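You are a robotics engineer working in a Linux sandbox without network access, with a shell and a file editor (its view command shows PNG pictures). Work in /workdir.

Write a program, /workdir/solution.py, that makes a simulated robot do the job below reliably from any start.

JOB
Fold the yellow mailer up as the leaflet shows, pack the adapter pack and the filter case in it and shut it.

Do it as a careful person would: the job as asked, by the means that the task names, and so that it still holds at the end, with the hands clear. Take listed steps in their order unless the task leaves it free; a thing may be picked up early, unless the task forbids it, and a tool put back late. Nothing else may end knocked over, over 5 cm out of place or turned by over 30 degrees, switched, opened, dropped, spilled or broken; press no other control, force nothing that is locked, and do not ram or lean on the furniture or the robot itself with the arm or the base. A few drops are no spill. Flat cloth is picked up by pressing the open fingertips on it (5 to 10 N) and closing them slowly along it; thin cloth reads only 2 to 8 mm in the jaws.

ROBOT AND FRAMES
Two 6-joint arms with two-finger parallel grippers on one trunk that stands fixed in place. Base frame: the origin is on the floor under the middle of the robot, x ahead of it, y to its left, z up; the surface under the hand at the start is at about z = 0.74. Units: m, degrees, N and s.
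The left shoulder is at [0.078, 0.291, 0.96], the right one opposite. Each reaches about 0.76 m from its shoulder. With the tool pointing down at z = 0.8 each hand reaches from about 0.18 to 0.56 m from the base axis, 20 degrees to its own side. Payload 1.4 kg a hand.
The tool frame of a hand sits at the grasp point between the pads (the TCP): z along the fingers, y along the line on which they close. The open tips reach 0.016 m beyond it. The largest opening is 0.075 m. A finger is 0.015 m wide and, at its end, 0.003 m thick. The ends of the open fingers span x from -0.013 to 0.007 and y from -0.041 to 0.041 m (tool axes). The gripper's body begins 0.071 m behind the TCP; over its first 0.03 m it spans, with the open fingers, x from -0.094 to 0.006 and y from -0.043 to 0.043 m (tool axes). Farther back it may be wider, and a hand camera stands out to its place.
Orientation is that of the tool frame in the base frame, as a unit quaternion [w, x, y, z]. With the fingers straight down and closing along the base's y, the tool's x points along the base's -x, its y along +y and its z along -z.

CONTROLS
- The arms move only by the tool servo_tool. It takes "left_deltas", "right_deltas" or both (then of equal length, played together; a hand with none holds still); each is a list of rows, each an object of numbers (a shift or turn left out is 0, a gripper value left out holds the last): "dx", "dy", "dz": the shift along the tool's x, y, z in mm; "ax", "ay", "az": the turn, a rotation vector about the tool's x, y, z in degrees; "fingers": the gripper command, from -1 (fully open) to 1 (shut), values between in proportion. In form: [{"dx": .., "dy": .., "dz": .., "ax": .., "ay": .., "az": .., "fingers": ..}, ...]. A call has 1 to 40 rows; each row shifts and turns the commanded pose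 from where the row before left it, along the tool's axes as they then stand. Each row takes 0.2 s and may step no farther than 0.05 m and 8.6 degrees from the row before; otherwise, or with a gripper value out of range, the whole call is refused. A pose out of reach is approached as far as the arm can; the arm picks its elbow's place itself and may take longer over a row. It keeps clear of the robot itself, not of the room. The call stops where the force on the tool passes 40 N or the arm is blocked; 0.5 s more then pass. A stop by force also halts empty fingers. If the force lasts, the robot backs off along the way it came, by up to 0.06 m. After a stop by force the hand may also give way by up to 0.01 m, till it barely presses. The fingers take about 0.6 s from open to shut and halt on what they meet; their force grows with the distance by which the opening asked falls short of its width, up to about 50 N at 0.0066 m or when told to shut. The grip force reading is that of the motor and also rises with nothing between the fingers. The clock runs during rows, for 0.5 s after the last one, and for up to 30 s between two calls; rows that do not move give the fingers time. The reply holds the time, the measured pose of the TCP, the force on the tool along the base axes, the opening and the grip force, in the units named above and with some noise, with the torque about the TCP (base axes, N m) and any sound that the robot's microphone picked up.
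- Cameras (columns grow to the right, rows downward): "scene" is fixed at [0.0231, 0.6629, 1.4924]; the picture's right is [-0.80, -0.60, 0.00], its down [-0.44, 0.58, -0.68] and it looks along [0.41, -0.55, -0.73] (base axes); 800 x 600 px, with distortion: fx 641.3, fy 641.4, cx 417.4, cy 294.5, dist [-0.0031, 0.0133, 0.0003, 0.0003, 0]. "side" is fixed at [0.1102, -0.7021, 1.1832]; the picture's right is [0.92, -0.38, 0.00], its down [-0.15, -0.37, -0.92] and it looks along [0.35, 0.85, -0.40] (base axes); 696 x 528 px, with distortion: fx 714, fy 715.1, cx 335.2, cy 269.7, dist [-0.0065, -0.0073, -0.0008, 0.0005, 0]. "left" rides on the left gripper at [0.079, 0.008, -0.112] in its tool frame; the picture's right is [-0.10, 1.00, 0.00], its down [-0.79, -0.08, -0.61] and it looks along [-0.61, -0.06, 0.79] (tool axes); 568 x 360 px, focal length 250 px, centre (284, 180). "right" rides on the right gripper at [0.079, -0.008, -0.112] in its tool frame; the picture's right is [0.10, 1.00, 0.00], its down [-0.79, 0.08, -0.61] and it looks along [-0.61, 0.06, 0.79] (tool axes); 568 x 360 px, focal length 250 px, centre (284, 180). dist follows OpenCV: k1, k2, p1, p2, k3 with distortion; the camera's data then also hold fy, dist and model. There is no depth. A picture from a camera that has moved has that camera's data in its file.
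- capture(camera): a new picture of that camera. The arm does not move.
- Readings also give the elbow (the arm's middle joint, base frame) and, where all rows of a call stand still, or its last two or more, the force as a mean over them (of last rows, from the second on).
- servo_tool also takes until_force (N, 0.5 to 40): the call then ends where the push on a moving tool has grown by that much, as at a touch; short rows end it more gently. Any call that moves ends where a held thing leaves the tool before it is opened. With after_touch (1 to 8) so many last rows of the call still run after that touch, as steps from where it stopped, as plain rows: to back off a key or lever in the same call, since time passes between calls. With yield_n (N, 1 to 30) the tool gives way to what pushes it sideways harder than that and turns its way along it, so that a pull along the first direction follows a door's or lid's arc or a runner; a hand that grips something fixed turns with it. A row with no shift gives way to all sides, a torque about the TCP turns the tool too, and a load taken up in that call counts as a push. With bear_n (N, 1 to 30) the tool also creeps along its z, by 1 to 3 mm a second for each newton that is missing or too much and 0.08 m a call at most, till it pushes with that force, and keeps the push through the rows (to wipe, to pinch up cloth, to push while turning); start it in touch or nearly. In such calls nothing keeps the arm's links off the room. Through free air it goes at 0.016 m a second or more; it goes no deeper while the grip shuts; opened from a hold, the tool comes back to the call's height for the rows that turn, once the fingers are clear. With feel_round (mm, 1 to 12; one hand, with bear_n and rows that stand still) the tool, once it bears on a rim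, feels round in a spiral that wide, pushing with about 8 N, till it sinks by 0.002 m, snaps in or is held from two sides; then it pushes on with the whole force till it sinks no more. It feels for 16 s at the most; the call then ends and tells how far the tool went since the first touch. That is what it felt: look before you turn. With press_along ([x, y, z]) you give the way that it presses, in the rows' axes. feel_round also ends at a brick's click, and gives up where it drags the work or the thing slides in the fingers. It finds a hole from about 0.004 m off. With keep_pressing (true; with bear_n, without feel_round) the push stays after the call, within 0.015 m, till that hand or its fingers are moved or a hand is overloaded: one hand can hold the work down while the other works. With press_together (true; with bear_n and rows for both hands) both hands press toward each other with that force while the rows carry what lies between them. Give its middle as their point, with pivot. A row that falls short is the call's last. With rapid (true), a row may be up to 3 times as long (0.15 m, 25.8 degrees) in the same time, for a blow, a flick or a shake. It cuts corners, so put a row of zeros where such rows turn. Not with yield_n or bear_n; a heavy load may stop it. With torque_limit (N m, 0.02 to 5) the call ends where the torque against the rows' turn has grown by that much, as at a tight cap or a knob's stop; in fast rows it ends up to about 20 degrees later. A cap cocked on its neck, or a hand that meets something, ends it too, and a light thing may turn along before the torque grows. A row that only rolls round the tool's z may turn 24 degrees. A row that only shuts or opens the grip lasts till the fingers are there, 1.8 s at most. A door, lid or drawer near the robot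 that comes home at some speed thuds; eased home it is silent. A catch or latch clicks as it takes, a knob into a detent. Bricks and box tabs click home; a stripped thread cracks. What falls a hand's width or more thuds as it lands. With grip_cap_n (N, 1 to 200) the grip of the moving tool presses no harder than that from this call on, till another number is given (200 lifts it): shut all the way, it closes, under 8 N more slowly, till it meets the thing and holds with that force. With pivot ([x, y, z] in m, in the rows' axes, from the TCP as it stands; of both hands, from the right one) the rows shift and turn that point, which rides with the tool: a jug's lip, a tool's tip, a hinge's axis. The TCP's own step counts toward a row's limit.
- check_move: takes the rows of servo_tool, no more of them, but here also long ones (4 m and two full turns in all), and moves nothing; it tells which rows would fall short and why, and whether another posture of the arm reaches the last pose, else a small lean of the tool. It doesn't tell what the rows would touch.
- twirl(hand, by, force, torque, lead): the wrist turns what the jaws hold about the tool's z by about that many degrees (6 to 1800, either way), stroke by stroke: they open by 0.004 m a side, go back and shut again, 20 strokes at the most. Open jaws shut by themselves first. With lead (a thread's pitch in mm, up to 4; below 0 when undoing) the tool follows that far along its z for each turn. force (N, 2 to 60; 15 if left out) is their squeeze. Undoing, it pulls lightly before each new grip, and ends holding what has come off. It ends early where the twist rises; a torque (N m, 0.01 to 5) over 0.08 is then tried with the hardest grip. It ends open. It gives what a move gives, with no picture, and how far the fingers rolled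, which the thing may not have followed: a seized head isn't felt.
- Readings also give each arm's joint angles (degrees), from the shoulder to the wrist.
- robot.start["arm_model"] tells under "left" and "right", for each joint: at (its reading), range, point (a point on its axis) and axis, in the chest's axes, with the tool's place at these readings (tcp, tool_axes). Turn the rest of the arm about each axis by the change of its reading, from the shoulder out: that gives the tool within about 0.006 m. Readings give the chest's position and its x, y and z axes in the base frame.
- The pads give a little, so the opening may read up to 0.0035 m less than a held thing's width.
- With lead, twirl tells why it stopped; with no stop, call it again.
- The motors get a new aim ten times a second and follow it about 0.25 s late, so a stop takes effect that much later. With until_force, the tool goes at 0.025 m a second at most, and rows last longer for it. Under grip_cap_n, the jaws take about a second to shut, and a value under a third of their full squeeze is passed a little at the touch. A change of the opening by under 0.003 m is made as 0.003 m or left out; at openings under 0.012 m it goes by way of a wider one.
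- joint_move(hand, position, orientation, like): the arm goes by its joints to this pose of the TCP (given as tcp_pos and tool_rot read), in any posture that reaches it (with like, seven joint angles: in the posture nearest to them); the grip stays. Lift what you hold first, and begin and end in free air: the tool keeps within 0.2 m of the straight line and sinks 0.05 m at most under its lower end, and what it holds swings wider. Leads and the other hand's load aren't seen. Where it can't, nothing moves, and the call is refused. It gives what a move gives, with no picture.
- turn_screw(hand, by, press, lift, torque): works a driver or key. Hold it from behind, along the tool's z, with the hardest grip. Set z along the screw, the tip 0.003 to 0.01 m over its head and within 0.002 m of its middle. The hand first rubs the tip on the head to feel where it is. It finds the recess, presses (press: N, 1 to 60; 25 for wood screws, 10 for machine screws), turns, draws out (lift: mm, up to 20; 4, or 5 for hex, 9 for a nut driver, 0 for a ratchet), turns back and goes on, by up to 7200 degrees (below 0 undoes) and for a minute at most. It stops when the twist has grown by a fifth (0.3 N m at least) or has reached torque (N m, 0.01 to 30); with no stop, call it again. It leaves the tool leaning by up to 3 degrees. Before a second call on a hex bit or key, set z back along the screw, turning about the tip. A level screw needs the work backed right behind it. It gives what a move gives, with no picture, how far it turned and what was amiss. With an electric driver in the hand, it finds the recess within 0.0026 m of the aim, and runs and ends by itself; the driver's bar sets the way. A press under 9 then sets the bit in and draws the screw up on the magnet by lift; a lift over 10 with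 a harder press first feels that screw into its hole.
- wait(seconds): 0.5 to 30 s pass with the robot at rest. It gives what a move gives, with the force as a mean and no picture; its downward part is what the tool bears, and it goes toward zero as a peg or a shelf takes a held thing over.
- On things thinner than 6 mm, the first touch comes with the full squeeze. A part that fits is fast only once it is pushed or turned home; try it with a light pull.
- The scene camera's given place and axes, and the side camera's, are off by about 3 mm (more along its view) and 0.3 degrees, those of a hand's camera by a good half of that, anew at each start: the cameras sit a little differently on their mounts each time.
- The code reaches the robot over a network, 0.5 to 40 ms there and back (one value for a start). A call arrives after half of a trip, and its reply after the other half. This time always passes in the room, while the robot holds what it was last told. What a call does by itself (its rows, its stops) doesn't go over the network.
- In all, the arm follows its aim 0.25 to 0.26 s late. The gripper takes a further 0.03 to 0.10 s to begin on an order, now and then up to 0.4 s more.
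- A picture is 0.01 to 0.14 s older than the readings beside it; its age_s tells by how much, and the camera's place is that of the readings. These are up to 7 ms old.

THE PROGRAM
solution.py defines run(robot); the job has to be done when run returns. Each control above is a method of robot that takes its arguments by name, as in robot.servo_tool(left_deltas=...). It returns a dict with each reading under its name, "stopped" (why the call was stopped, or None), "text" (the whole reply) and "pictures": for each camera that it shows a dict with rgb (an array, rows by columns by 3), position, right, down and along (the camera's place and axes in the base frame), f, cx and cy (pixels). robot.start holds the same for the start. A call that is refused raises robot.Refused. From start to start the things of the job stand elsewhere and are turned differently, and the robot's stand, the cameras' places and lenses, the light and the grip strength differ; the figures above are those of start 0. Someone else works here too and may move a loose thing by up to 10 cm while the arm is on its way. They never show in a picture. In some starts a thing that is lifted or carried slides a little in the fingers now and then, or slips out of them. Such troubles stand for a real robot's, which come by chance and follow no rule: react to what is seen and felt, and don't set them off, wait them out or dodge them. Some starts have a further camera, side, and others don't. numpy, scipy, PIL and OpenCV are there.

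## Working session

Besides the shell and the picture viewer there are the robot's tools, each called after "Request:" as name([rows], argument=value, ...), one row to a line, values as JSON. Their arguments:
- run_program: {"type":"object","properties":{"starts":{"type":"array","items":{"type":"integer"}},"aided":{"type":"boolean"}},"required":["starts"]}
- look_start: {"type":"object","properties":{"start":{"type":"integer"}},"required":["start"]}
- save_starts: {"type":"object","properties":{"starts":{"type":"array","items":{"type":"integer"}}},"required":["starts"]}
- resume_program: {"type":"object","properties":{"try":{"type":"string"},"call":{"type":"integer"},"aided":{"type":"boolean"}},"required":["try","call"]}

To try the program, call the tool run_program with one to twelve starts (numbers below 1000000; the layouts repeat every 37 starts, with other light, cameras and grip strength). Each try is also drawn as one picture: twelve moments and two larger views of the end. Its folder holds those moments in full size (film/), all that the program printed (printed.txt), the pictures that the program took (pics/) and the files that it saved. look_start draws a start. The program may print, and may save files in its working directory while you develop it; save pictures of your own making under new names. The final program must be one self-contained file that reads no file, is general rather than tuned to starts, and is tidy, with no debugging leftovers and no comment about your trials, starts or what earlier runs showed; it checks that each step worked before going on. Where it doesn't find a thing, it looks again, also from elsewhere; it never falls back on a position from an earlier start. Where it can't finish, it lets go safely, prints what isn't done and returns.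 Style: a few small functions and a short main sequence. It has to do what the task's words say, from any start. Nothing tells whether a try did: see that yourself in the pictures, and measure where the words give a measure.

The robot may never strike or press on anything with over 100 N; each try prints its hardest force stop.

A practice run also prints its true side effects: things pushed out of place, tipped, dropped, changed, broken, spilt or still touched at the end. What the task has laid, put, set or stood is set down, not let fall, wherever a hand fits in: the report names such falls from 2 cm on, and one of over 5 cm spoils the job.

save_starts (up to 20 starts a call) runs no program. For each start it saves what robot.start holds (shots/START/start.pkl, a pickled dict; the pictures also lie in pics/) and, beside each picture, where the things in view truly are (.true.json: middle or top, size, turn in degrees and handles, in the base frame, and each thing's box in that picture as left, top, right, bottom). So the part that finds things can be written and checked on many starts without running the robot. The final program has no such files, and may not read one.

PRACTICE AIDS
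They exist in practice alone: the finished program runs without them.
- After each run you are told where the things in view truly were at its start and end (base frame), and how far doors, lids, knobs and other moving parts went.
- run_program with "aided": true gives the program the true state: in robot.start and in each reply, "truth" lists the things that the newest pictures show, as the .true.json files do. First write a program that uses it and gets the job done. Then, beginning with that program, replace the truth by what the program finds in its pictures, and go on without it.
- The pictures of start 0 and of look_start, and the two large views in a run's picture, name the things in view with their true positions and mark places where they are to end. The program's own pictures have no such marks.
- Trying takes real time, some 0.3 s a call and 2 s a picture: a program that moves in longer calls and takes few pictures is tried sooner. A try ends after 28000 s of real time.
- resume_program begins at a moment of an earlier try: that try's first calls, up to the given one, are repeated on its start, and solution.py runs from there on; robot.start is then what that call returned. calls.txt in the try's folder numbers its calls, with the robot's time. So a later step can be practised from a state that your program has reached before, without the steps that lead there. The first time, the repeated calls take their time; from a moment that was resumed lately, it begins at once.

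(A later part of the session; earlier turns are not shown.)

```bash
cd /workdir && cat src/c_arms.py
```

```text
# ---------------------------------------------------------------- the arms

DOWN = np.diag([-1.0, 1, -1])
FLANGE = pose((166.3, 0, -44), np.array([[0, 0, 1.0], [0, 1, 0], [-1, 0, 0]]))
TIP = np.array([3.0, 0, 15])
ROOM = np.array([[-143, -83, 40, -82, 8, -112], [168, 113, 168, 82, 172, 112]])
STIFFNESS = np.array([350, 420, 160, 21, 21, 14.0])
OPEN = 75.0
AXES = 'dx', 'dy', 'dz', 'ax', 'ay', 'az', 'fingers'
SHORTFALL = r'(left|right) hand out of reach.*?row (\d+):.*?short by ([\d.]+) m and ([\d.]+) degrees'


def forward(s, q):
    """The tool's pose for the joint angles of the left (s = 1) or right (s = -1) arm."""
    T = np.eye(4)
    for p, axis, angle in (((60, 300 * s, 960), -s * Z, q[0]), ((20, 0, 0), Y, q[1]), ((0, 0, 264), Y, q[2] - 90),
                           ((245, 0, 60), Y, q[3]), ((74, 0, 0), s * Z, q[4] - 90), ((0, 0, 0), -s * X, q[5])):
        T = T @ pose(p, turn(axis, angle))
    return T @ FLANGE


def joints(s, T):
    wrist = T @ inv(FLANGE)
    x, y, z = wrist[:3, 3] - (60, 300 * s, 960)
    swing = np.degrees(np.arctan2(y, x))
    R = turn(Z, -swing) @ wrist[:3, :3]
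    aside = np.degrees(np.arcsin(np.clip(R[1, 0], -1, 1)))
    dip = wrap(np.degrees(np.arctan2(-R[2, 0], R[0, 0])) - 90) + 90
    R = (turn(Y, dip) @ turn(Z, aside)).T @ R
    r = np.hypot(x, y) - 20 - 74 * np.cos(np.radians(dip))
    h = z + 74 * np.sin(np.radians(dip))
    upper, fore = 264, np.hypot(245, 60)
    d = np.clip(np.hypot(r, h), 20, upper + fore - 0.01)
    shoulder = 90 - np.degrees(np.arctan2(h, r) + np.arccos((upper ** 2 + d * d - fore ** 2) / (2 * upper * d)))
    elbow = 180 - np.degrees(np.arccos((upper ** 2 + fore ** 2 - d * d) / (2 * upper * fore)) - np.arctan2(60, 245))
    return np.array([-s * swing, shoulder, elbow, dip - shoulder - elbow + 90, 90 + s * aside,
                     -s * np.degrees(np.arctan2(R[2, 1], R[1, 1]))])


def within_reach(s, T, tip):
    """The joint angles that put the tip where this pose has it, with the tool leaning as little as may be."""
    def misfit(q):
        reached = forward(s, q)
        return np.r_[3 * (apply(reached, tip) - apply(T, tip)), rotvec(T[:3, :3].T @ reached[:3, :3])]

    q = joints(s, T)
    if (q == q.clip(*ROOM)).all():
        return q
    return least_squares(misfit, q.clip(ROOM[0] + 0.01, ROOM[1] - 0.01), bounds=ROOM, xtol=1e-4).x


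def at(x, y, z, yaw=0, pitch=0, roll=0, gap=0, finger=0, push=0, fx=0, fy=0):
    """A stop of the left hand; the right hand takes its mirror image. The fingertips are at x, y, z:
    the middle between them, or the tip on the tool's +y (finger = 1) or -y (finger = -1) side.
    At yaw 0 the jaws close along y and the camera is on the -x side. pitch lowers the camera's side,
    roll lowers the -y side. gap is the opening, push the force downward, fx and fy that along x and y."""
    return np.array([x, y, z, yaw, pitch, roll, gap, finger, push, fx, fy], float)


def changed(stop, **values):
    names = 'x y z yaw pitch roll gap finger push fx fy'.split()
    return np.array([values.get(name, old) for name, old in zip(names, stop)], float)


def above(stop, height):
    return changed(stop, z=stop[2] + height, push=0, fx=0, fy=0)


def behind(stop, distance):
    """The stop drawn back along the fingers."""
    return np.r_[stop[:3] - distance * tool_pose(stop)[:3, 2], stop[3:8], 0, 0, 0]


def carried(stop, T):
    """The stop, with its force, taken along by a rigid motion."""
    fx, fy, fz = T[:3, :3] @ (stop[9], stop[10], -stop[8])
    return changed(stop_of(T @ tool_pose(stop), stop[6], stop[7]), push=-fz, fx=fx, fy=fy)


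def tool_pose(stop):
    R = turn(Z, stop[3]) @ turn(Y, -stop[4]) @ turn(X, stop[5]) @ DOWN
    return pose(stop[:3] - R @ (TIP + stop[7] * stop[6] / 2 * Y), R)


def stop_of(T, gap, finger):
    R = T[:3, :3] @ DOWN
    angles = np.degrees([np.arctan2(R[1, 0], R[0, 0]), np.arcsin(R[2, 0]), np.arctan2(R[2, 1], R[2, 2])])
    return at(*apply(T, TIP + finger * gap / 2 * Y), *angles, gap, finger)


class Hand:
    """One arm: what it was last told, and how its true poses differ from its readings."""
    DOUBT = np.array([1, 1, 1, 3, 3, 3, 15, 15, 15, 1, 1, 1, 1.5, 1.5, 1.5, 0.2, 0.2, 0.2])

    def __init__(self, name, reply):
        self.name, self.s = name, 1 if name == 'left' else -1
        self.mirror = np.array([1, self.s, 1, self.s, 1, self.s, 1, self.s, 1, 1, self.s])
        self.set_errors(np.zeros(18))
        self.told = self.aim = self.reading(reply)
        self.gap = min(OPEN, reply[name + '_gripper_width'] * 1000)

    def set_errors(self, errors):
        """Six joint offsets, the shift of the arm's foot and that of the camera."""
        foot = pose((60, 300 * self.s, 900))
        self.errors, self.foot, self.mount = errors, foot @ shift(errors[6:12]) @ inv(foot), shift(errors[12:])

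    def reading(self, reply):
        w, *v = reply[self.name + '_tool_rot']
        sine = np.linalg.norm(v)
        return pose(np.array(reply[self.name + '_tcp_pos']) * 1000,
                    turn(np.array(v) / sine, 2 * np.degrees(np.arctan2(sine, w))))

    def true(self, reading):
        return self.foot @ forward(self.s, joints(self.s, reading) + self.errors[:6])

    def place_camera(self, picture):
        picture.pose = self.true(picture.reading) @ self.mount @ picture.on_tool
        return picture

    def order(self, frame, stop):
        """What to tell the arm so that it comes to this stop and pushes as asked."""
        tip = TIP + stop[7] * stop[6] / 2 * Y
        q = within_reach(self.s, inv(self.foot) @ frame @ tool_pose(stop), tip)
        if stop[8:].any():
            moved = np.array([apply(forward(self.s, q + 0.01 * e), tip) for e in np.eye(6)])
            levers = (moved - apply(forward(self.s, q), tip)) / np.radians(0.01) / 1000
            q = q + np.degrees(levers @ frame[:3, :3] @ (stop[9], stop[10], -stop[8]) / STIFFNESS)
        return forward(self.s, q - self.errors[:6])

    def path(self, frame, stops, speed):
        """Orders, one for each row, that lead through the stops."""
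        stops = np.atleast_2d(stops) * self.mirror
        here = stop_of(inv(frame) @ self.true(self.told), self.gap, stops[0, 7])
        rows = []
        for there in stops:
            short = wrap(here[3] - there[3])
            for way_round in (short, short - 360 * np.sign(short)):
                here[3] = there[3] + way_round
                orders = [self.order(frame, stop) for stop in np.linspace(here, there, 9)]
                if abs(np.diff([joints(self.s, order)[5] for order in orders])).max() < 120:
                    break
            steps = np.array([unshift(inv(a) @ b) for a, b in zip(orders, orders[1:])])
            seconds = 8 * max(np.linalg.norm(steps[:, :3], axis=1).max() / speed,
                              np.linalg.norm(steps[:, 3:], axis=1).max() / 41, abs(there[6] - here[6]) / 800)
            line = np.linspace(here, there, 2 + int(seconds / 0.2))[1:]
            rows += [(self.order(frame, stop), stop[6]) for stop in line]
            here = there.copy()
        return rows

    def row(self, order, gap):
        step = unshift(inv(self.told) @ order)
        step = np.round(step / max(1, np.linalg.norm(step[:3]) / 49.5, np.linalg.norm(step[3:]) / 8.55), 2)
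        self.told, self.aim, self.gap = self.told @ shift(step), order, gap
        values = np.r_[step, np.clip(1 - 2 * gap / OPEN, -1, 1)]
        return dict(zip(AXES, values.tolist()))


class Cell:
    """The robot and what is known of the things before it."""

    def __init__(self, robot):
        self.robot, self.reply = robot, robot.start
        self.hands = self.left, self.right = Hand('left', self.reply), Hand('right', self.reply)
        self.mailer = Mailer(WORLD)
        self.table, self.clicks, self.locked, self.inside, self.laid = None, 0, set(), {}, set()

    @property
    def fold(self):
        return self.mailer.fold

    def other(self, hand):
        return self.right if hand is self.left else self.left

    def move(self, plans, speed=240, frame=None, may_slip=False, **options):
        """Lead each hand through its stops, given in the mailer frame unless another is named.
        The joints' friction alone can trip the force stop, so the move is given up only if that repeats."""
        frame = self.mailer.frame if frame is None else frame
        paths = {hand: hand.path(frame, stops, speed) for hand, stops in plans.items()}
        hitches = trips = 0
        while any(paths.values()):
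            count = min(40, max(map(len, paths.values())))
            done = self.send({hand: (path + [path[-1] if path else (hand.aim, hand.gap)] * count)[:count]
                              for hand, path in paths.items()}, options)
            stopped = self.reply['stopped']
            if stopped and not (may_slip and 'left the tool' in stopped):
                trips += 1
                if trips > 2 or 'the force on the tool' not in stopped:
                    raise Failed(f'the arm stopped: {stopped}')
            paths = {hand: paths.get(hand, [])[done:] for hand in (self.hands if stopped else paths)}
            astray = [hand for hand, path in paths.items() if not path and abs(unshift(inv(hand.told) @ hand.aim)).max() > 1]
            if astray and hitches < 4:
                hitches += 1
                paths.update({hand: [(hand.aim, hand.gap)] for hand in astray})
        if any(abs(unshift(inv(hand.told) @ hand.aim)).max() > 10 for hand in plans):
            raise Failed('a pose is out of reach')

    def send(self, paths, options):
        """One call of rows. Keeps track of what each arm holds to afterwards, and gives the number of rows done."""
        told = {hand: [hand.told] for hand in paths}
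        rows = {hand.name + '_deltas': [] for hand in paths}
        for hand, path in paths.items():
            for order, gap in path:
                rows[hand.name + '_deltas'].append(hand.row(order, gap))
                told[hand].append(hand.told)
            done = len(path)
        self.reply = self.robot.servo_tool(**rows, **options)
        self.clicks += 'click' in str(self.reply.get('heard'))
        if self.reply['stopped']:
            for hand in self.hands:
                hand.told = hand.reading(self.reply)
            return int(re.search(r'row (\d+)|$', self.reply['stopped'])[1] or done)
        shortfalls = {name: [float(v) for v in values] for name, *values in re.findall(SHORTFALL, self.reply['text'])}
        done = min([done] + [int(values[0]) for values in shortfalls.values()])
        for hand, poses in told.items():
            _, metres, degrees = shortfalls.get(hand.name, (0, 0, 0))
            step = unshift(inv(poses[done - 1]) @ poses[done])
            length = np.linalg.norm(step[:3]) + 2 * np.linalg.norm(step[3:]) + 1e-6
            hand.told = poses[done - 1] @ shift(step * max(1 - (1000 * metres + 2 * degrees) / length, 0))
        return done

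    def can_reach(self, hand, stops, frame):
        """Ask the robot whether the hand can follow these stops."""
        orders = [order for order, _ in hand.path(frame, stops, 240)]
        orders = [hand.told] + orders[::-1 - len(orders) // 40][::-1]
        rows = [dict(zip(AXES, unshift(inv(a) @ b).tolist())) for a, b in zip(orders, orders[1:])]
        return 'fall short' not in self.robot.check_move(**{hand.name + '_deltas': rows})['text']

    def wait(self, seconds):
        self.reply = self.robot.wait(seconds=seconds)

    def gap(self, hand):
        return min(OPEN, self.reply[hand.name + '_gripper_width'] * 1000)

    def tip(self, hand, finger=0, frame=None):
        """Where the hand's fingertips are, in the terms of its stops."""
        T = inv(self.mailer.frame if frame is None else frame) @ hand.true(hand.reading(self.reply))
        return stop_of(T, self.gap(hand), finger * hand.s) * hand.mirror

    def look(self, hand):
        """A picture from the hand's camera, with the camera's true pose. The hand rests in free air,
        so its reading also shows whether the track of its orders has been lost."""
        picture = Picture(self.robot.capture(camera=hand.name)['pictures'][hand.name])
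        picture.reading = hand.reading(self.reply)
        if abs(unshift(inv(hand.told) @ picture.reading)).max() > 5:
            hand.told = picture.reading
        picture.on_tool = inv(picture.reading) @ picture.pose
        return hand.place_camera(picture)


def park(cell, *hands):
    """Take these hands out of the way, to their own sides."""
    middle = 0.8 * cell.mailer.frame[1, 3]
    cell.move({hand: [at(340, 330 + hand.s * middle, 200, gap=hand.gap)] for hand in hands}, frame=WORLD)


def back_off(cell):
    """Let go of the card and draw both hands back and up."""
    for hand in cell.hands:
        here = cell.tip(hand, frame=WORLD)
        here = changed(here, gap=min(OPEN, here[6] + 20))
        back = behind(here, np.clip(220 - here[2], 0, 70))
        stops = [here, here, back, changed(back, z=max(back[2], 200))]
        for _ in range(3):
            try:
                cell.move({hand: stops}, speed=120, frame=WORLD, may_slip=True)
                break
            except Failed:
                stops = stops[-1:]


def press(cell, hand, stop, height=40, frame=None):
    """Come down on the flat card and push on it. Gives the height at which the finger feels it."""
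    cell.move({hand: [above(stop, height), above(stop, 8)]}, frame=frame)
    cell.move({hand: [above(stop, 0), above(stop, 0), stop, stop]}, speed=50, frame=frame)
    return np.clip(cell.tip(hand, stop[7], frame)[2], CARD - 5, CARD + 2)
```

```bash
cd /workdir && cat src/d_look.py src/e_place.py src/i_main.py
```

```text
# ---------------------------------------------------------------- looking

BLANK_VIEWS = [at(-10, 130, 110, 0, 15, -45), at(-60, 60, 130, -20, 30, -20), at(-60, 90, 130, -70, 30, 25),
               at(-30, 100, 130, -80, 40, -5), at(-50, 90, 130, -30, 15, -20)]
NEAR_VIEW, FAR_VIEW = at(-70, 130, 150, -40, 35, -15, OPEN), at(-55, 170, 170, -8, 35, 0)


def view_frame(cell):
    """The mailer's frame, as far as the arms can follow it."""
    return on_table(*np.clip(place_of(cell.mailer.frame), (390, 110, 0), (430, 260, 12)))


def find_blank(cell, attempt=0):
    """Find the flat blank anywhere on the table. The arms hide parts of it, so they take a new stand each time."""
    first = cell.robot.start['pictures']
    cell.move({hand: [at(320, 400, 250, -30 * attempt, 0, 0, OPEN)] * 3 for hand in cell.hands}, frame=WORLD)
    pictures = [Picture(cell.robot.capture(camera=name)['pictures'][name]) for name in ('scene', 'side') if name in first]
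    pictures += [cell.look(hand) for hand in cell.hands] if attempt else map(Picture, first.values())
    cell.mailer = match_outline(pictures, cell.mailer, grid(range(250, 650, 50), range(-200, 500, 50), range(0, 360, 20)))


def solve_errors(sightings, frame):
    """The arms' errors and the blank's place, from its poses as the hand cameras saw them."""
    hands = list(sightings)

    def misfit(v):
        rest = [v[:3] / 20]
        blank = frame @ pose((v[0], v[1], 0), turn(Z, v[2]))
        for hand, errors in zip(hands, v[3:].reshape(-1, 18)):
            hand.set_errors(errors)
            rest.append(errors / Hand.DOUBT)
            for picture, seen in sightings[hand]:
                rest.append(unshift(inv(blank) @ hand.true(picture.reading) @ hand.mount @ seen) / np.repeat([0.4, 0.1], 3))
        return np.concatenate(rest)

    best = least_squares(misfit, np.zeros(3 + 18 * len(hands)), method='lm').x
    return np.abs(misfit(best)).max(), frame @ pose((best[0], best[1], 0), turn(Z, best[2]))


def sight_blank(cell, hand):
    """Pictures of the flat blank from several sides, each with the blank's pose on the tool."""
    sightings = []
    park(cell, cell.other(hand))
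    for view in BLANK_VIEWS:
        cell.move({hand: [view] * 3}, frame=view_frame(cell))
        picture = cell.look(hand)
        seen, share = fit([picture], match_tilt(picture, cell.mailer), [20, 20, 20, 4, 4, 4], {}, (28, 20, 14, 9, 6, 4, 2, 2))
        if share > 0.5:
            sightings.append((picture, picture.on_tool @ inv(picture.pose) @ seen.frame))
    return sightings


def calibrate(cell):
    """Work out the arms' errors by looking at the flat blank. Gives the pictures, with their true poses."""
    for attempt in (1, 2, 3):
        sightings = {hand: sight_blank(cell, hand) for hand in cell.hands}
        worst, frame = solve_errors(sightings, cell.mailer.frame)
        if worst < 8 and min(map(len, sightings.values())) >= 4:
            cell.mailer.frame = frame
            return [hand.place_camera(picture) for hand in cell.hands for picture, _ in sightings[hand]]
        for hand in cell.hands:
            hand.set_errors(np.zeros(18))
        find_blank(cell, attempt)
    raise Failed('the blank is not to be made out')


def survey(cell, loose=(), before=None, hands=None):
    """Look at the mailer, as a rule with both hands, and update its place and the named creases."""
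    hands = hands or cell.hands
    guesses = [cell.mailer] + ([Mailer(cell.mailer.frame, before)] if before else [])
    views = [FAR_VIEW, NEAR_VIEW] if cell.mailer.fold['left inner wall'] > 80 else [NEAR_VIEW, FAR_VIEW]
    pictures = []
    for view in views + [above(FAR_VIEW, 100)]:
        cell.move({hand: [view] * 3 for hand in hands}, frame=view_frame(cell))
        pictures = pictures[-2:] + [cell.look(hand) for hand in hands]
        mailer, share = locate(pictures, guesses, loose)
        if share > 0.3 and outline_share(pictures, mailer) > 0.6:
            cell.mailer = mailer
            return pictures
    raise Failed('the mailer is not to be made out')


# ---------------------------------------------------------------- room on the table

class Table:
    """Where the table ends in front, and how far each place on it is from the things that stand there."""
    STEP, SHAPE, CORNER = 5, (180, 240), np.array([100, -500])

    def __init__(self, pictures, mailer):
        cells = np.dstack([*np.indices(self.SHAPE), np.zeros(self.SHAPE)]) * self.STEP + (*self.CORNER, TABLE)
        blank = np.uint8(panel_at(apply(inv(mailer.frame), cells.reshape(-1, 3))) >= 0).reshape(self.SHAPE)
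        under, near = (cv2.dilate(blank, np.ones((size, size))) > 0 for size in (5, 21))
        votes = np.zeros(self.SHAPE)
        for picture in pictures:
            pixel = picture.pixels(cells)
            colour = np.log(np.stack([sample(c, pixel) for c in cv2.split(picture.rgb)], -1) + 5)
            seen = sample(picture.unhidden, pixel, 0) > 0.99
            colour -= np.median(colour[seen & near & ~under], 0)
            bare = (np.ptp(colour, axis=-1) < 0.09) & (colour.mean(-1) > -0.6) & (colour.mean(-1) < 0.3)
            votes += seen * np.where(bare, 1, -0.9)
        no_table = ((votes > 0) & ~under).sum(1)[:self.cell(mailer.frame[:3, 3])[0]] < 10
        self.edge = self.CORNER[0] + self.STEP * np.flatnonzero(np.r_[True, no_table])[-1]
        taken = np.uint8((votes < 0) & ~under & (cells[..., 0] > self.edge + 25))
        taken = cv2.morphologyEx(taken, cv2.MORPH_OPEN, np.ones((5, 5)))
        self.distance = cv2.distanceTransform(1 - taken, cv2.DIST_L2, 5) * self.STEP

    def cell(self, points):
        return tuple(np.round((points[..., :2] - self.CORNER) / self.STEP).astype(int).clip(0, np.array(self.SHAPE) - 1).T)

    def crowding(self, rim, place, room=15):
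        """By how much the mailer at this place comes too near to things, or to the table's edge."""
        nearest = self.distance[self.cell(apply(on_table(*place), rim))].min()
        return max(room - nearest, 0) + max(self.edge + 75 - place[0], 0)


WORK_PLACE, PLAY = np.array([392, 146, 10]), np.array([14, 18, 5])
GRIP_RADIUS = 95


def low_rim(mailer):
    rim = mailer.rim()[::3]
    return rim[rim[:, 2] < 70]


def work_place(cell):
    """The free place for the mailer that is handiest for the arms."""
    rim = low_rim(cell.mailer)
    return min(WORK_PLACE + grid(range(-60, 61, 6), range(0, 181, 6), [0]),
               key=lambda place: abs(place - WORK_PLACE) @ (1, 0.6, 0) + 20 * cell.table.crowding(rim, place))


def in_place(cell, leeway=1):
    here = place_of(cell.mailer.frame)
    off = here - work_place(cell)
    return (abs(off) < leeway * PLAY).all() and cell.table.crowding(low_rim(cell.mailer), here, 5) < 10 * leeway


def turning_place(cell, here, goal):
    """Where to turn the blank on its way, so that it sweeps over nothing."""
    def cost(via):
        corners = np.array([here, (*via, here[2]), (*via, goal[2]), goal])
        path = np.linspace(corners[:-1], corners[1:], 9)[1:].reshape(-1, 3)
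        length = np.linalg.norm(np.diff(corners[:, :2], axis=0), axis=1) @ (1.2, 0, 1)
        return length + 0.5 * max(via[1] - 220, 0) + 5 * sum(cell.table.crowding(rim, place) for place in path)

    rim = low_rim(cell.mailer)
    return min(grid(range(345, 441, 15), range(110, 321, 15)), key=cost)


def drag(cell, grips, motion):
    """Press a fingertip of each hand on the blank, at these points, and shift or turn it. The fingers
    creep on the card, so they go farther than it is to go; what the soft arms lag is made up for at the end."""
    here, plans = place_of(cell.mailer.frame), {}
    travel = np.linalg.norm(motion * (1, 1, np.radians(GRIP_RADIUS)))
    stroke = np.linspace(0, motion * (1.2 + 7 / travel), 3 + int(abs(motion[2]) / 6))
    for hand, point in grips.items():
        points = np.array([apply(on_table(*here + step) @ inv(on_table(*here)), (*point, TABLE))[:2] for step in stroke])
        pull = np.gradient(points, axis=0)
        pull *= 6 / np.linalg.norm(pull, axis=1)[:, None]
        plans[hand] = np.array([at(*p, CARD, -65, 9, -4, 0, 0, 10, *f) for p, f in zip(points * (1, hand.s), pull * (1, hand.s))])
    cell.move({hand: [above(stops[0], 70)] for hand, stops in plans.items()}, frame=WORLD)
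    cell.move({hand: [above(stops[0], 12)] for hand, stops in plans.items()}, frame=WORLD)
    for hand, stops in plans.items():
        stops[:, 2] = press(cell, hand, changed(stops[0], fx=0, fy=0), 12, WORLD) - 1
    cell.move(plans, speed=60, frame=WORLD)
    orders = {hand: stops[-1].copy() for hand, stops in plans.items()}
    for _ in range(2):
        for hand, stops in plans.items():
            orders[hand][:2] += np.clip(stops[-1] - cell.tip(hand, frame=WORLD), -20, 20)[:2]
        cell.move({hand: [stop] * 2 for hand, stop in orders.items()}, speed=60, frame=WORLD)
    ends = {hand: cell.tip(hand, frame=WORLD) for hand in plans}
    cell.move({hand: [changed(stop, z=CARD + 2), above(stop, 70)] for hand, stop in ends.items()}, frame=WORLD)
    cell.mailer.frame = on_table(*here + motion)


def move_blank(cell):
    """One stroke towards the work place: one hand shifts the flat blank, two hands turn it."""
    here, goal = place_of(cell.mailer.frame), work_place(cell)
    by = wrap(goal[2] - here[2])
    askew = abs(by) >= PLAY[2]
    target = turning_place(cell, here, np.r_[goal[:2], here[2] + by]) if askew else goal[:2]
    if askew and np.linalg.norm(target - here[:2]) < 20:
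        by = np.clip(by, -55, 55)
        grips = {hand: here[:2] + hand.s * GRIP_RADIUS * way(100 - by / 2 - 4 * np.sign(by)) for hand in cell.hands}
        drag(cell, grips, np.array([0, 0, by]))
    else:
        park(cell, cell.right)
        drag(cell, {cell.left: here[:2]}, np.r_[target - here[:2], 0])


def on_front_wall(gap, tilt=0, y=35):
    """The fingers astride the standing front wall, which is tipped outwards by tilt."""
    return carried(at(-56.5, y, 29, -90, 30, 0, gap), about((-56.5, 0, CARD / 2), Y, -tilt))


def astride_front_wall(cell, y=35):
    """The open fingers round the front wall, as far outwards as it leans."""
    return on_front_wall(40, np.clip(88 - cell.fold['front wall'], 0, 40), y)


def move_box(cell):
    """Take the mailer by its front wall and slide it to the work place."""
    open_, shut = changed(astride_front_wall(cell), gap=34), on_front_wall(0)
    park(cell, cell.right)
    cell.move({cell.left: [changed(above(open_, 70), y=90), above(open_, 40), open_]})
    cell.move({cell.left: [shut] * 4}, grip_cap_n=200)
    cell.mailer.frame = on_table(*work_place(cell))
    cell.move({cell.left: [shut] * 3}, speed=80)
    cell.move({cell.left: [open_] * 3}, may_slip=True)
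    cell.move({cell.left: [above(open_, 45), changed(above(open_, 70), y=90)]}, may_slip=True)


# ---------------------------------------------------------------- the job

def achieve(cell, what, done, act, *args, loose=(), tries=3, anywhere=False):
    """Act, look, and act again until it is done."""
    for _ in range(tries):
        if done():
            return
        if not anywhere and cell.fold['lid'] < 20:
            make_room(cell, 2.5)
        before = dict(cell.fold)
        try:
            act(cell, *args)
        except Failed as trouble:
            print(f'{what}: {trouble}')
            back_off(cell)
        survey(cell, loose, before)
    if not done():
        raise Failed(f'could not {what}')


def slide(cell):
    (move_box if cell.fold['front wall'] > 50 else move_blank)(cell)


def make_room(cell, leeway=1):
    achieve(cell, 'slide the mailer within reach', lambda: in_place(cell, leeway), slide, tries=10, anywhere=True)


def lay_out(cell):
    find_blank(cell)
    cell.table = Table(calibrate(cell), cell.mailer)
    make_room(cell)
    calibrate(cell)


def raise_walls(cell):
    achieve(cell, 'fold the front wall', lambda: cell.fold['front wall'] > 78, fold_next_wall,
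            loose=['front wall'] + EARS[::2], tries=12)
    achieve(cell, 'fold the back wall', lambda: cell.fold['back wall'] > 82, fold_next_wall, loose=WALLS + EARS, tries=6)


def fold_all_ears(cell):
    make_room(cell)
    for hand in (cell.right, cell.left):
        achieve(cell, f'fold the {hand.name} ears', lambda: all(cell.fold[ear] >= 72 for ear in EARS if hand.name in ear),
                fold_ears, hand, loose=WALLS + EARS)


def lock_sides(cell):
    for hand in cell.hands:
        make_room(cell)
        achieve(cell, f'lock the {hand.name} side', lambda: hand.name in cell.locked, fold_side, hand,
                loose=[f'{hand.name} outer wall'])


def pack_goods(cell):
    for name in GOODS:
        make_room(cell)
        achieve(cell, f'pack the {name}', lambda: is_packed(cell, name), pack, name, tries=4)


def fold_lid_flaps(cell):
    achieve(cell, 'fold the tuck flap', lambda: cell.fold['tuck flap'] > 50, fold_tuck, loose=LID)
    for hand, wing in zip(cell.hands, WINGS):
        achieve(cell, f'fold the {wing}', lambda: cell.fold[wing] > 87, fold_wing, hand, loose=LID)


def shut(cell):
    achieve(cell, 'shut the lid', lambda: cell.fold['lid'] > 84, shut_lid, loose=LID)


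STEPS = [lay_out, raise_walls, fold_all_ears, lock_sides, pack_goods, fold_lid_flaps, shut]


def run(robot):
    cell = Cell(robot)
    for i, step in enumerate(STEPS):
        try:
            step(cell)
        except (Failed, robot.Refused) as trouble:
            back_off(cell)
            print(f'Stopped: {trouble}. Not done:', ', '.join(s.__name__.replace('_', ' ') for s in STEPS[i:]))
            return
    print('The mailer is folded, packed and shut.')
```

```bash
cd /workdir && cat src/f_fold.py src/h_lid.py
```

```text
# ---------------------------------------------------------------- walls and ears
# A crease springs back by some 60 degrees, so each is bent well past square and held there a while.

ON_SIDE_FLAP = at(0, 185, CARD, -85, 42, 0, 70, 0, 25)
EARS = [f'{side} {end} ear' for side in ('left', 'right') for end in ('front', 'back')]


def beyond(angle, angles):
    return [a for a in angles if a > angle] or angles[-1:]


def lift_off(cell, hand, stop):
    cell.move({hand: [above(stop, 0), above(stop, 100)]})


def catch_front_wall(cell):
    """Pin the floor with one finger, hook the front wall's edge with the other and roll the hand."""
    hand, stop = cell.left, at(-46, 25, CARD, -90, 0, 0, OPEN, 1, 12)
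    park(cell, cell.right)
    stop[2] = press(cell, hand, stop, 45) + 0.5
    cell.move({hand: [changed(stop, roll=2)] * 2}, speed=50)
    cell.move({hand: [changed(stop, roll=2, gap=gap) for gap in [66] * 4 + [62] * 6]}, grip_cap_n=5)
    for squeeze, angles in ((6, (-1, 1, 3)), (12, (3, 7, 12, 17, 22, 27))):
        cell.move({hand: [changed(stop, roll=-a, push=24, gap=58) for a in angles]}, grip_cap_n=squeeze, may_slip=True)
    cell.move({hand: [changed(stop, roll=-27, push=20)] * 2 + [above(changed(stop, roll=-27), z) for z in (28, 60)]},
              grip_cap_n=200, may_slip=True)
    cell.fold['front wall'] = 10


def fold_front_wall(cell):
    """One hand holds the floor down, a finger of the other goes under the raised wall and takes it over."""
    def under_wall(angle, force=3):
        x, z = (-56.5, CARD / 2) + 61 * way(180 - angle) - depth * way(180 - max(angle, 70))
        fx, fz = force * way(90 - angle) - 5 * max(way(angle)[0], 0) * way(180 - angle)
        return at(x, 25, z, -90, 0, 6, 60, -1, -fz, fx)

    rest, hold = cell.fold['front wall'], at(25, 50, CARD, 0, 10, -40, 0, 0, 22)
    depth = min(10, 61 * way(rest)[1] - 2)
    start = above(under_wall(rest), 0)
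    cell.move({cell.right: [above(hold, 100)], cell.left: [changed(above(start, 48), x=-128)]})
    press(cell, cell.right, hold)
    sweep = [under_wall(a) for a in [rest, rest + 5] + beyond(rest + 10, list(range(30, 136, 15)))]
    cell.move({cell.left: [changed(above(start, 18), x=-130), changed(start, x=-125), start] + sweep
               + [under_wall(145, 10)]}, speed=80)
    cell.wait(15)
    cell.move({cell.left: [under_wall(a) for a in (120, 100, 80)] + [changed(start, x=-75, z=90)]})
    lift_off(cell, cell.right, hold)
    cell.fold['front wall'] = 85


def under_lid(angle, force=1.2):
    """A finger of the open hand under the lid's edge, as lid and back wall rise together."""
    turns = np.interp(angle, [30, 90], [15, 0]), np.interp(angle, [60, 148], [14, 5]), np.interp(angle, [30, 90], [-59, -50])
    x, z = (56.5, CARD / 2) + 190 * way(angle) + (2 + 8 * way(angle)[1]) * way(angle - 90)
    fx, fz = force * way(angle + 90)
    return changed(behind(at(x, 72.7, z, *turns, OPEN, 1), -30), push=-fz, fx=fx)


def behind_back_wall(angle, force, radius=55):
    x, z = (56.5, CARD / 2) + radius * way(angle) + 5 * way(angle - 90)
    fx, fz = force * way(angle + 90)
    return at(x, 55, z, 0, 5, -50, OPEN, 1, -fz, fx)


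def raise_back_wall(cell):
    """One hand tips the blank up by its front wall, so that the other gets under the lid and raises it."""
    left, right = cell.hands
    astride, under, hold = astride_front_wall(cell, 52), under_lid(8, 0), at(-20, 78, CARD, -105, 40, 10, 0, 0, 20)

    def held(tilt, height):
        return above(on_front_wall(0, tilt, 52), height)

    cell.move({right: [changed(above(astride, 70), y=90), above(astride, 40), astride],
               left: [at(130, 200, 120, 10, 20, -50, OPEN, 1), changed(under, y=92, z=30)]})
    cell.move({right: [held(5, 0)] * 4 + [held(45, 50)]}, grip_cap_n=25)
    cell.move({left: [changed(under, y=90), under]}, speed=80)
    cell.move({right: [held(10, 15), held(5, 0), astride, astride, above(astride, 50)]}, may_slip=True)
    cell.move({right: [changed(hold, x=-45, y=120, z=85, push=0)]})
    press(cell, right, hold, 60)
    cell.move({left: [under_lid(a) for a in (10, 20, 35, 50, 65, 80, 95, 104)]}, speed=160)
    cell.wait(4)
    cell.move({left: [under_lid(a) for a in (90, 75, 60, 45, 35)]})
    cell.move({right: [above(hold, 0), above(hold, 10), above(ON_SIDE_FLAP, 15)]})
    cell.fold['back wall'] = 45


def fold_back_wall(cell):
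    left, right = cell.hands
    if cell.fold['back wall'] < 25:
        raise_back_wall(cell)
    else:
        under = under_lid(cell.fold['back wall'] - 15, 0)
        cell.move({left: [at(40, 200, 150, 0, 10, -50, OPEN, 1), changed(under, y=170), under], right: [above(ON_SIDE_FLAP, 60)]})
    press(cell, right, ON_SIDE_FLAP, 10)
    cell.move({left: [under_lid(a) for a in beyond(cell.fold['back wall'] - 1, [45, 60, 75, 90, 105, 120, 130])]
               + [behind_back_wall(126, 2, 100), behind_back_wall(126, 3)]}, speed=160)
    cell.move({left: [behind_back_wall(*a) for a in ((135, 5), (145, 11), (154, 14))]}, speed=80)
    cell.wait(15)
    cell.move({left: [behind_back_wall(*a) for a in ((145, 8), (130, 3), (110, 1), (90, 0))]}, speed=160)
    cell.move({left: [at(95, 70, 56, 0, 0, -50, OPEN, 1), at(95, 160, 56, 0, 0, -50, 30, 1),
                      at(70, 175, 60, 0, 10, -50, 0, 1), at(0, 175, 90, 0, 20, -50, 0, 1)]})
    lift_off(cell, right, ON_SIDE_FLAP)
    cell.fold.update({'back wall': 92, 'left back ear': -25, 'right back ear': -25})


def fold_next_wall(cell):
    """The front wall comes first, and again if it has sagged before the back wall is up."""
    if cell.fold['front wall'] > 78 or cell.fold['back wall'] >= 25:
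        fold_back_wall(cell)
    elif cell.fold['front wall'] > 7:
        fold_front_wall(cell)
    else:
        catch_front_wall(cell)


def behind_flap(crease, angle, force=0, back=0):
    """The shut fingers behind an upright flap that swings inwards about the crease at (x, y, z)."""
    end = np.sign(crease[0])
    out, inward = way(90 + end * angle), way(90 + end * (angle + 90))
    if end > 0:
        yaw, pitch, clear = np.interp(angle, [0, 90, 142], [5, 15, 35]), np.interp(angle, [90, 142], [5, 0]), 5
    else:
        yaw, pitch = np.interp(angle, [0, 45, 110], [-22, -15, 15]), np.interp(angle, [110, 142], [18, 10])
        clear = np.interp(angle, [0, 90], [12, 4])
    x, y = crease[:2] + (43 if crease[2] < 60 else 40) * out - (clear + back) * inward
    return at(x, y, crease[2], yaw, pitch, -58, 0, 0, 0, *(force * inward))


def fold_ear(cell, hand, name):
    """Push an ear over low down, so that its wall stays up; a wall that leans lifts the ear's lower edge."""
    crease = (57, 85, np.interp(cell.fold['back wall'], [70, 94], [22, 14])) if 'back' in name else (-57, 85, 13)
    rest = cell.fold[name]
    start = behind_flap(crease, rest, back=18)
    cell.move({hand: [changed(start, x=0 if 'back' in name else -50, y=170, z=70), changed(start, y=160, z=40)]})
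    angles = [rest] + beyond(rest, [10, 35, 60, 90, 115, 140])
    cell.move({hand: [changed(start, y=150), start] + [behind_flap(crease, a, 2.2) for a in angles]}, speed=80)
    cell.wait(10)
    cell.move({hand: [behind_flap(crease, 115, 0.5), behind_flap(crease, 90), behind_flap(crease, 70),
                      changed(behind_flap(crease, 70), x=crease[0] / 3, y=140, z=50)]}, speed=120)
    cell.fold[name] = 85


def right_back_wall(cell, hand):
    """Nudge the back wall upright from behind."""
    clear = at(90, 65, 48, 0, 0, -55)
    cell.move({hand: [changed(clear, x=20, y=165), changed(clear, y=165), clear]})
    cell.move({hand: [changed(clear, x=70)] + [changed(clear, x=59, fx=-1)] * 3}, speed=60)
    cell.move({hand: [clear, changed(clear, y=165), at(0, 175, 90, 0, 20, -50)]})


def fold_ears(cell, hand):
    press(cell, cell.other(hand), ON_SIDE_FLAP, 60)
    for name in (f'{hand.name} back ear', f'{hand.name} front ear'):
        if cell.fold[name] < 72:
            fold_ear(cell, hand, name)
    if hand is cell.left:
        right_back_wall(cell, hand)
    lift_off(cell, cell.other(hand), ON_SIDE_FLAP)


# ---------------------------------------------------------------- the double side walls

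def under_side(angle, force=1):
    y, z = (88.2, CARD / 2) + 100 * way(angle) + 3 * way(angle - 90)
    fy, fz = force * way(angle + 90)
    return at(np.interp(angle, [10, 90], [0, -12]), y, z, 0, np.interp(angle, [10, 90], [25, 38]), -50, 0, -1, -fz, 0, fy)


def astride_side(inner, outer, push=0, fy=0, x=-12, pitch=38):
    """The two fingertips at these places (y, z), inside and outside a side wall."""
    dy, dz = np.subtract(outer, inner) / (1, way(pitch)[0])
    return at(x, *inner, 0, pitch, np.degrees(np.arctan2(dz, dy)), np.hypot(dy, dz), -1, push, 0, fy)


def on_side(z, gap=0, push=0, y=90):
    """The hand over a side wall, with its outer finger at y."""
    return at(0, y, z, 0, 35, 0, gap, 1, push)


def tip_up_by_front(cell, hand):
    """The other hand lifts the mailer by its front wall; this one gets under its side flap."""
    holder, astride, down = cell.other(hand), astride_front_wall(cell), on_front_wall(0)
    cell.move({holder: [changed(above(astride, 70), y=90), above(astride, 40), astride], hand: BESIDE_FLAP})
    before = cell.tip(holder)
    cell.move({holder: [on_front_wall(0, 7)] * 4 + [above(on_front_wall(0, 32), 60)]}, grip_cap_n=200)
    cell.move({hand: UNDER_FLAP}, speed=120)
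    cell.move({holder: [above(on_front_wall(0, 10), 15), down, down], hand: [under_side(10, 0)]}, speed=100)
    cell.move({holder: [changed(down, push=14, fy=-2)] * 2}, speed=50)
    dx, dy = ((cell.tip(holder) - down - before + astride) * holder.mirror)[:2]
    cell.mailer.frame = cell.mailer.frame @ pose((dx, dy, 0))


def tip_up_by_side(cell, hand):
    """The other hand tips the mailer by its finished side wall; this one gets under its side flap."""
    def held(tilt, z):
        return carried(on_side(z, y=86), about((0, 90, 0), X, -tilt))

    holder = cell.other(hand)
    cell.move({holder: OFF_SIDE[::-1], hand: BESIDE_FLAP})
    cell.move({holder: [held(0, 17)] * 4}, grip_cap_n=200)
    cell.move({holder: [held(15, 17)] * 2}, speed=100)
    cell.move({hand: UNDER_FLAP}, speed=120)
    cell.move({holder: [held(-3, 15)] * 3, hand: [under_side(10, 0)]}, speed=100)
    cell.move({holder: [changed(held(-3, 15), push=16)] * 2}, speed=50)


BESIDE_FLAP = [at(-20, 200, 110, 0, 25, -50, 0, -1), changed(under_side(10, 0), y=238, z=40)]
UNDER_FLAP = [changed(under_side(10, 0), y=230, z=30), changed(under_side(10, 0), z=30)]
OFF_SIDE = [on_side(17, 26, y=98), changed(on_side(105, 26, y=98), x=-25)]
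OFF_FRONT = [on_front_wall(40), above(on_front_wall(40), 45), changed(above(on_front_wall(40), 70), y=90)]


def roll_side(cell, hand):
    """Raise the side flap, roll it over the ears, squeeze it and press its tabs home. True once they click."""
    clicks = cell.clicks
    cell.move({hand: [under_side(a) for a in (20, 35, 50)] + [changed(under_side(a), gap=OPEN) for a in (65, 80, 92)]}, speed=120)
    for stops in ([((86, 103), (130, 52)), ((74, 98), (108, 48), 0, -2), ((64, 84), (90, 46), 0, -3)],
                  [((69, 70), (90, 45), 3, -3), ((69, 61), (90, 42), 5, -3)],
                  [((63, 48), (90, 39), 3, -2, -8), ((62, 38), (90, 38), 2, -1, -4, 36)]):
        cell.move({hand: [astride_side(*stop) for stop in stops]}, speed=60, may_slip=True)
    cell.move({hand: [on_side(17, 30)]}, speed=50, may_slip=True)
    for squeeze, push in ((6, 14), (10, 20), (16, 26)):
        cell.move({hand: [on_side(19)] * 4}, speed=50, may_slip=True, grip_cap_n=200)
        cell.mailer.frame = cell.mailer.frame @ pose((0, hand.s * (cell.tip(hand, 1)[1] - 90), 0))
        cell.move({hand: [on_side(19)] * 3 + [on_side(15, push=push)] * 3}, speed=50, may_slip=True, grip_cap_n=squeeze)
        if cell.clicks > clicks:
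            return True
        cell.move({hand: [on_side(19, 14)] * 2}, speed=50, may_slip=True)
    return False


def fold_side(cell, hand):
    holder = cell.other(hand)
    by_side = holder.name in cell.locked
    (tip_up_by_side if by_side else tip_up_by_front)(cell, hand)
    if roll_side(cell, hand):
        cell.locked.add(hand.name)
    for one, stops in ((hand, OFF_SIDE + [changed(OFF_SIDE[1], y=160)]), (holder, OFF_SIDE if by_side else OFF_FRONT)):
        cell.move({one: stops[:1] * 3}, may_slip=True)
        cell.move({one: stops}, may_slip=True)
    cell.fold.update({name: angle for name, angle in BOX.items() if hand.name in name or name in WALLS})


# ---------------------------------------------------------------- the lid

WINGS = ['left lid wing', 'right lid wing']
LID = ['lid', 'tuck flap'] + WINGS


def on_panel(name, stop, lid, tuck=0):
    """A stop given for the upright lid and tuck flap, taken along with the named panel as they bend."""
    upright = {**Mailer(WORLD).fold, **BOX}
    i = NAMES.index(name)
    return carried(stop, panel_poses({**upright, 'lid': lid, 'tuck flap': tuck})[i] @ inv(panel_poses(upright)[i]))


def on_tuck(tuck, lid, pitch, y, gap=0, push=0):
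    return changed(on_panel('tuck flap', at(56.5, y, 197.4, -90, pitch, 0, gap), lid, tuck), push=push)


def fold_tuck(cell):
    """Grip the tuck flap from the side and bend it over, pressing the light box down."""
    hand, rest, lid = cell.right, cell.fold['tuck flap'], cell.fold['lid']
    astride = on_tuck(rest, lid, 80, 48, 40)
    cell.move({hand: [changed(astride, x=0, y=160), changed(astride, y=130), astride]})
    cell.move({hand: [on_tuck(rest, lid, 80, 48)] * 4}, grip_cap_n=200)
    cell.move({hand: [on_tuck(rest, lid, 80, 48, push=6)] * 2}, speed=50)
    cell.move({hand: [on_tuck(a, -a / 8, 85, 48, push=7) for a in beyond(rest, [30, 60, 90, 122])]}, speed=80)
    cell.wait(8)
    astride = on_tuck(72, -5, 82, 48, 30)
    cell.move({hand: [on_tuck(a, -10, 85, 48, push=7) for a in (100, 80)] + [changed(astride, gap=0), astride, astride]},
              speed=90, may_slip=True)
    cell.move({hand: [changed(astride, y=130)]}, may_slip=True)
    cell.fold.update({'tuck flap': 67, 'lid': 0})


def fold_wing(cell, hand):
    """The other hand holds the lid by its tuck flap while this one pushes its wing over."""
    def on_wing(angle, force=0, back=0):
        return on_panel('lid', behind_flap((56.5, 77.3, 128), angle, force, back), -10)

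    holder, name, last = cell.other(hand), f'{hand.name} lid wing', 159 if hand is cell.left else 154
    rest, tuck, lid = cell.fold[name], cell.fold['tuck flap'] + 3, cell.fold['lid']
    astride, start = on_tuck(tuck, lid, 25, 10, 50), on_wing(rest, back=15)
    cell.move({holder: [behind(astride, 45), astride], hand: [changed(start, x=0, y=180), changed(start, y=170)]})
    cell.move({holder: [changed(astride, gap=0)] * 4}, grip_cap_n=200)
    cell.move({holder: [changed(astride, gap=0, push=7)] * 2 + [on_tuck(tuck + 5, -10, 25, 10, push=7)] * 2}, speed=50)
    cell.move({hand: [start]})
    cell.move({hand: [on_wing(a, 0.8 + a / 70) for a in [rest] + beyond(rest, [20, 45, 70, 90, 115, 140, last])]}, speed=80)
    cell.wait(10)
    cell.move({hand: [on_wing(115, 1), on_wing(90), on_wing(70), changed(on_wing(70), y=150)]}, speed=120)
    astride = on_tuck(tuck, 0, 25, 10, 50)
    cell.move({holder: [changed(astride, gap=0), astride, astride]}, may_slip=True)
    cell.move({holder: [behind(astride, 45)]}, may_slip=True)
    cell.fold.update({name: 90, 'lid': 0})


def spanning(near, far, finger, force):
    """The left hand across the lid, with its fingertips at these places (x, z)."""
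    dx, dz = np.subtract(far, near) / (1, way(15)[0])
    x, z = far if finger > 0 else near
    return at(x, -45, z, -90, 15, np.degrees(np.arctan2(dz, dx)), np.hypot(dx, dz), finger, -force[1], force[0])


def tucking(lid, tuck, on_flap=0, on_lid=0):
    """One finger bends the tuck flap in while the other bears on the lid."""
    angle, slope = 90 + lid + tuck, np.interp(lid, [0, 20, 60], [3, 20, 35])
    out = 30 * way(angle) + CARD / 2 * way(angle - 90)
    near = (56.5, 62.4) + 110 * way(90 + lid) + out
    far = near + way(slope) * (CARD / 2 - out @ way(lid)) / way(slope - lid)[0]
    return spanning(near, far, -1, on_flap * way(angle + 90) - on_lid * way(lid))


def pressing_lid(lid, near, force):
    return spanning(near, (56.5, 62.4) + 80 * way(90 + lid) + CARD / 2 * way(lid), 1, -force * way(lid))


def shut_lid(cell):
    """One hand backs the box; the other brings the lid down with the tuck flap bent in, and presses it home."""
    left, right = cell.hands
    lid, tuck, backing = max(cell.fold['lid'], 0), cell.fold['tuck flap'], at(65, 60, 46, -4, 0, -55)
    aside = changed(backing, yaw=4, x=76, y=140, z=70)
    over = changed(tucking(lid, tuck), gap=48)
    cell.move({right: [changed(aside, x=0, y=170, z=100), aside, changed(backing, yaw=2, x=74, y=110)],
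               left: [at(-20, 150, 220, -40, 15, 0, 48, -1), changed(over, y=40, z=215), changed(over, z=200)]})
    cell.move({right: [changed(backing, yaw=0, x=72), backing, backing]}, speed=60)
    cell.move({left: [changed(tucking(lid, a, 3), gap=48) for a in beyond(tuck, [90, 110])]}, speed=60)
    cell.move({left: [tucking(lid, 113, 3, 0.5)] * 2}, speed=60, may_slip=True)
    for angles in ((15, 30), (45,), (60,), (71,)):
        if angles[-1] > lid:
            cell.move({left: [tucking(a, 113, 3, 0.5 + a / 40) for a in angles if a > lid]}, speed=60, may_slip=True)
    for stop in ((77, (-53, 71), 3), (83, (-65, 71), 4), (90, (-78, 66), 5), (90, (-78, 66), 9)):
        cell.move({left: [pressing_lid(*stop)] * 2}, speed=60, may_slip=True)
    cell.wait(10)
    stop = pressing_lid(90, (-78, 66), 0)
    cell.move({left: [stop, above(stop, 80)], right: [changed(backing, yaw=2, x=74), aside]}, may_slip=True)
    cell.fold.update({'lid': 90, 'tuck flap': 90})
```

```bash
cd /workdir && ls runs/103_start2251 runs/103_start2251/film; cat runs/103_start2251/printed.txt; tail -75 runs/103_start2251/calls.txt | cut -c1-200
```

```text
runs/103_start2251:
calls.txt
film
film.png
pics
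printed.txt
solution.py

runs/103_start2251/film:
00_0s.png
01_20s.png
02_49s.png
03_85s.png
04_113s.png
05_156s.png
06_201s.png
07_269s.png
08_334s.png
09_463s.png
10_587s.png
11_700s.png
Stopped: could not shut the lid. Not done: shut
272 529.9 s capture
273 529.9 s capture
274 535.4 s servo_tool
275 537.8 s servo_tool
276 539.7 s servo_tool
277 540.7 s servo_tool
278 543.9 s servo_tool
279 554.4 s wait
280 556.5 s servo_tool
281 558.5 s servo_tool
282 559.2 s servo_tool
283 563.1 s servo_tool
284 563.1 s capture
285 563.2 s capture
286 568.8 s servo_tool
287 570.8 s servo_tool
288 572.8 s servo_tool
289 573.7 s servo_tool
290 577.0 s servo_tool
291 587.5 s wait
292 589.6 s servo_tool
293 591.6 s servo_tool
294 592.5 s servo_tool
295 596.5 s servo_tool
296 596.5 s capture
297 596.6 s capture
298 601.8 s servo_tool
299 603.9 s servo_tool
300 605.2 s servo_tool
301 606.1 s servo_tool
302 607.9 s servo_tool
303 609.0 s servo_tool
304 610.1 s servo_tool
305 611.2 s servo_tool
306 612.7 s servo_tool
307 613.8 s servo_tool
308 614.8 s servo_tool
309 615.7 s servo_tool
310 626.2 s wait
311 627.3 s servo_tool
312 630.5 s servo_tool
313 630.5 s capture
314 630.5 s capture
315 636.9 s servo_tool
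316 638.9 s servo_tool
317 641.5 s servo_tool
318 642.4 s servo_tool
319 643.1 s servo_tool
320 644.1 s servo_tool
321 645.4 s servo_tool
322 646.6 s servo_tool
323 647.5 s servo_tool
324 648.5 s servo_tool
325 659.0 s wait
326 660.1 s servo_tool
327 663.2 s servo_tool
328 663.2 s capture
329 663.3 s capture
330 668.5 s servo_tool
331 670.6 s servo_tool
332 673.3 s servo_tool
333 674.2 s servo_tool
334 675.0 s servo_tool
335 675.9 s servo_tool
336 677.3 s servo_tool
337 678.5 s servo_tool
338 679.4 s servo_tool
339 680.3 s servo_tool
340 690.8 s wait
341 692.0 s servo_tool
342 695.1 s servo_tool
343 695.1 s capture
344 695.1 s capture
345 698.4 s servo_tool
346 700.3 s servo_tool
```

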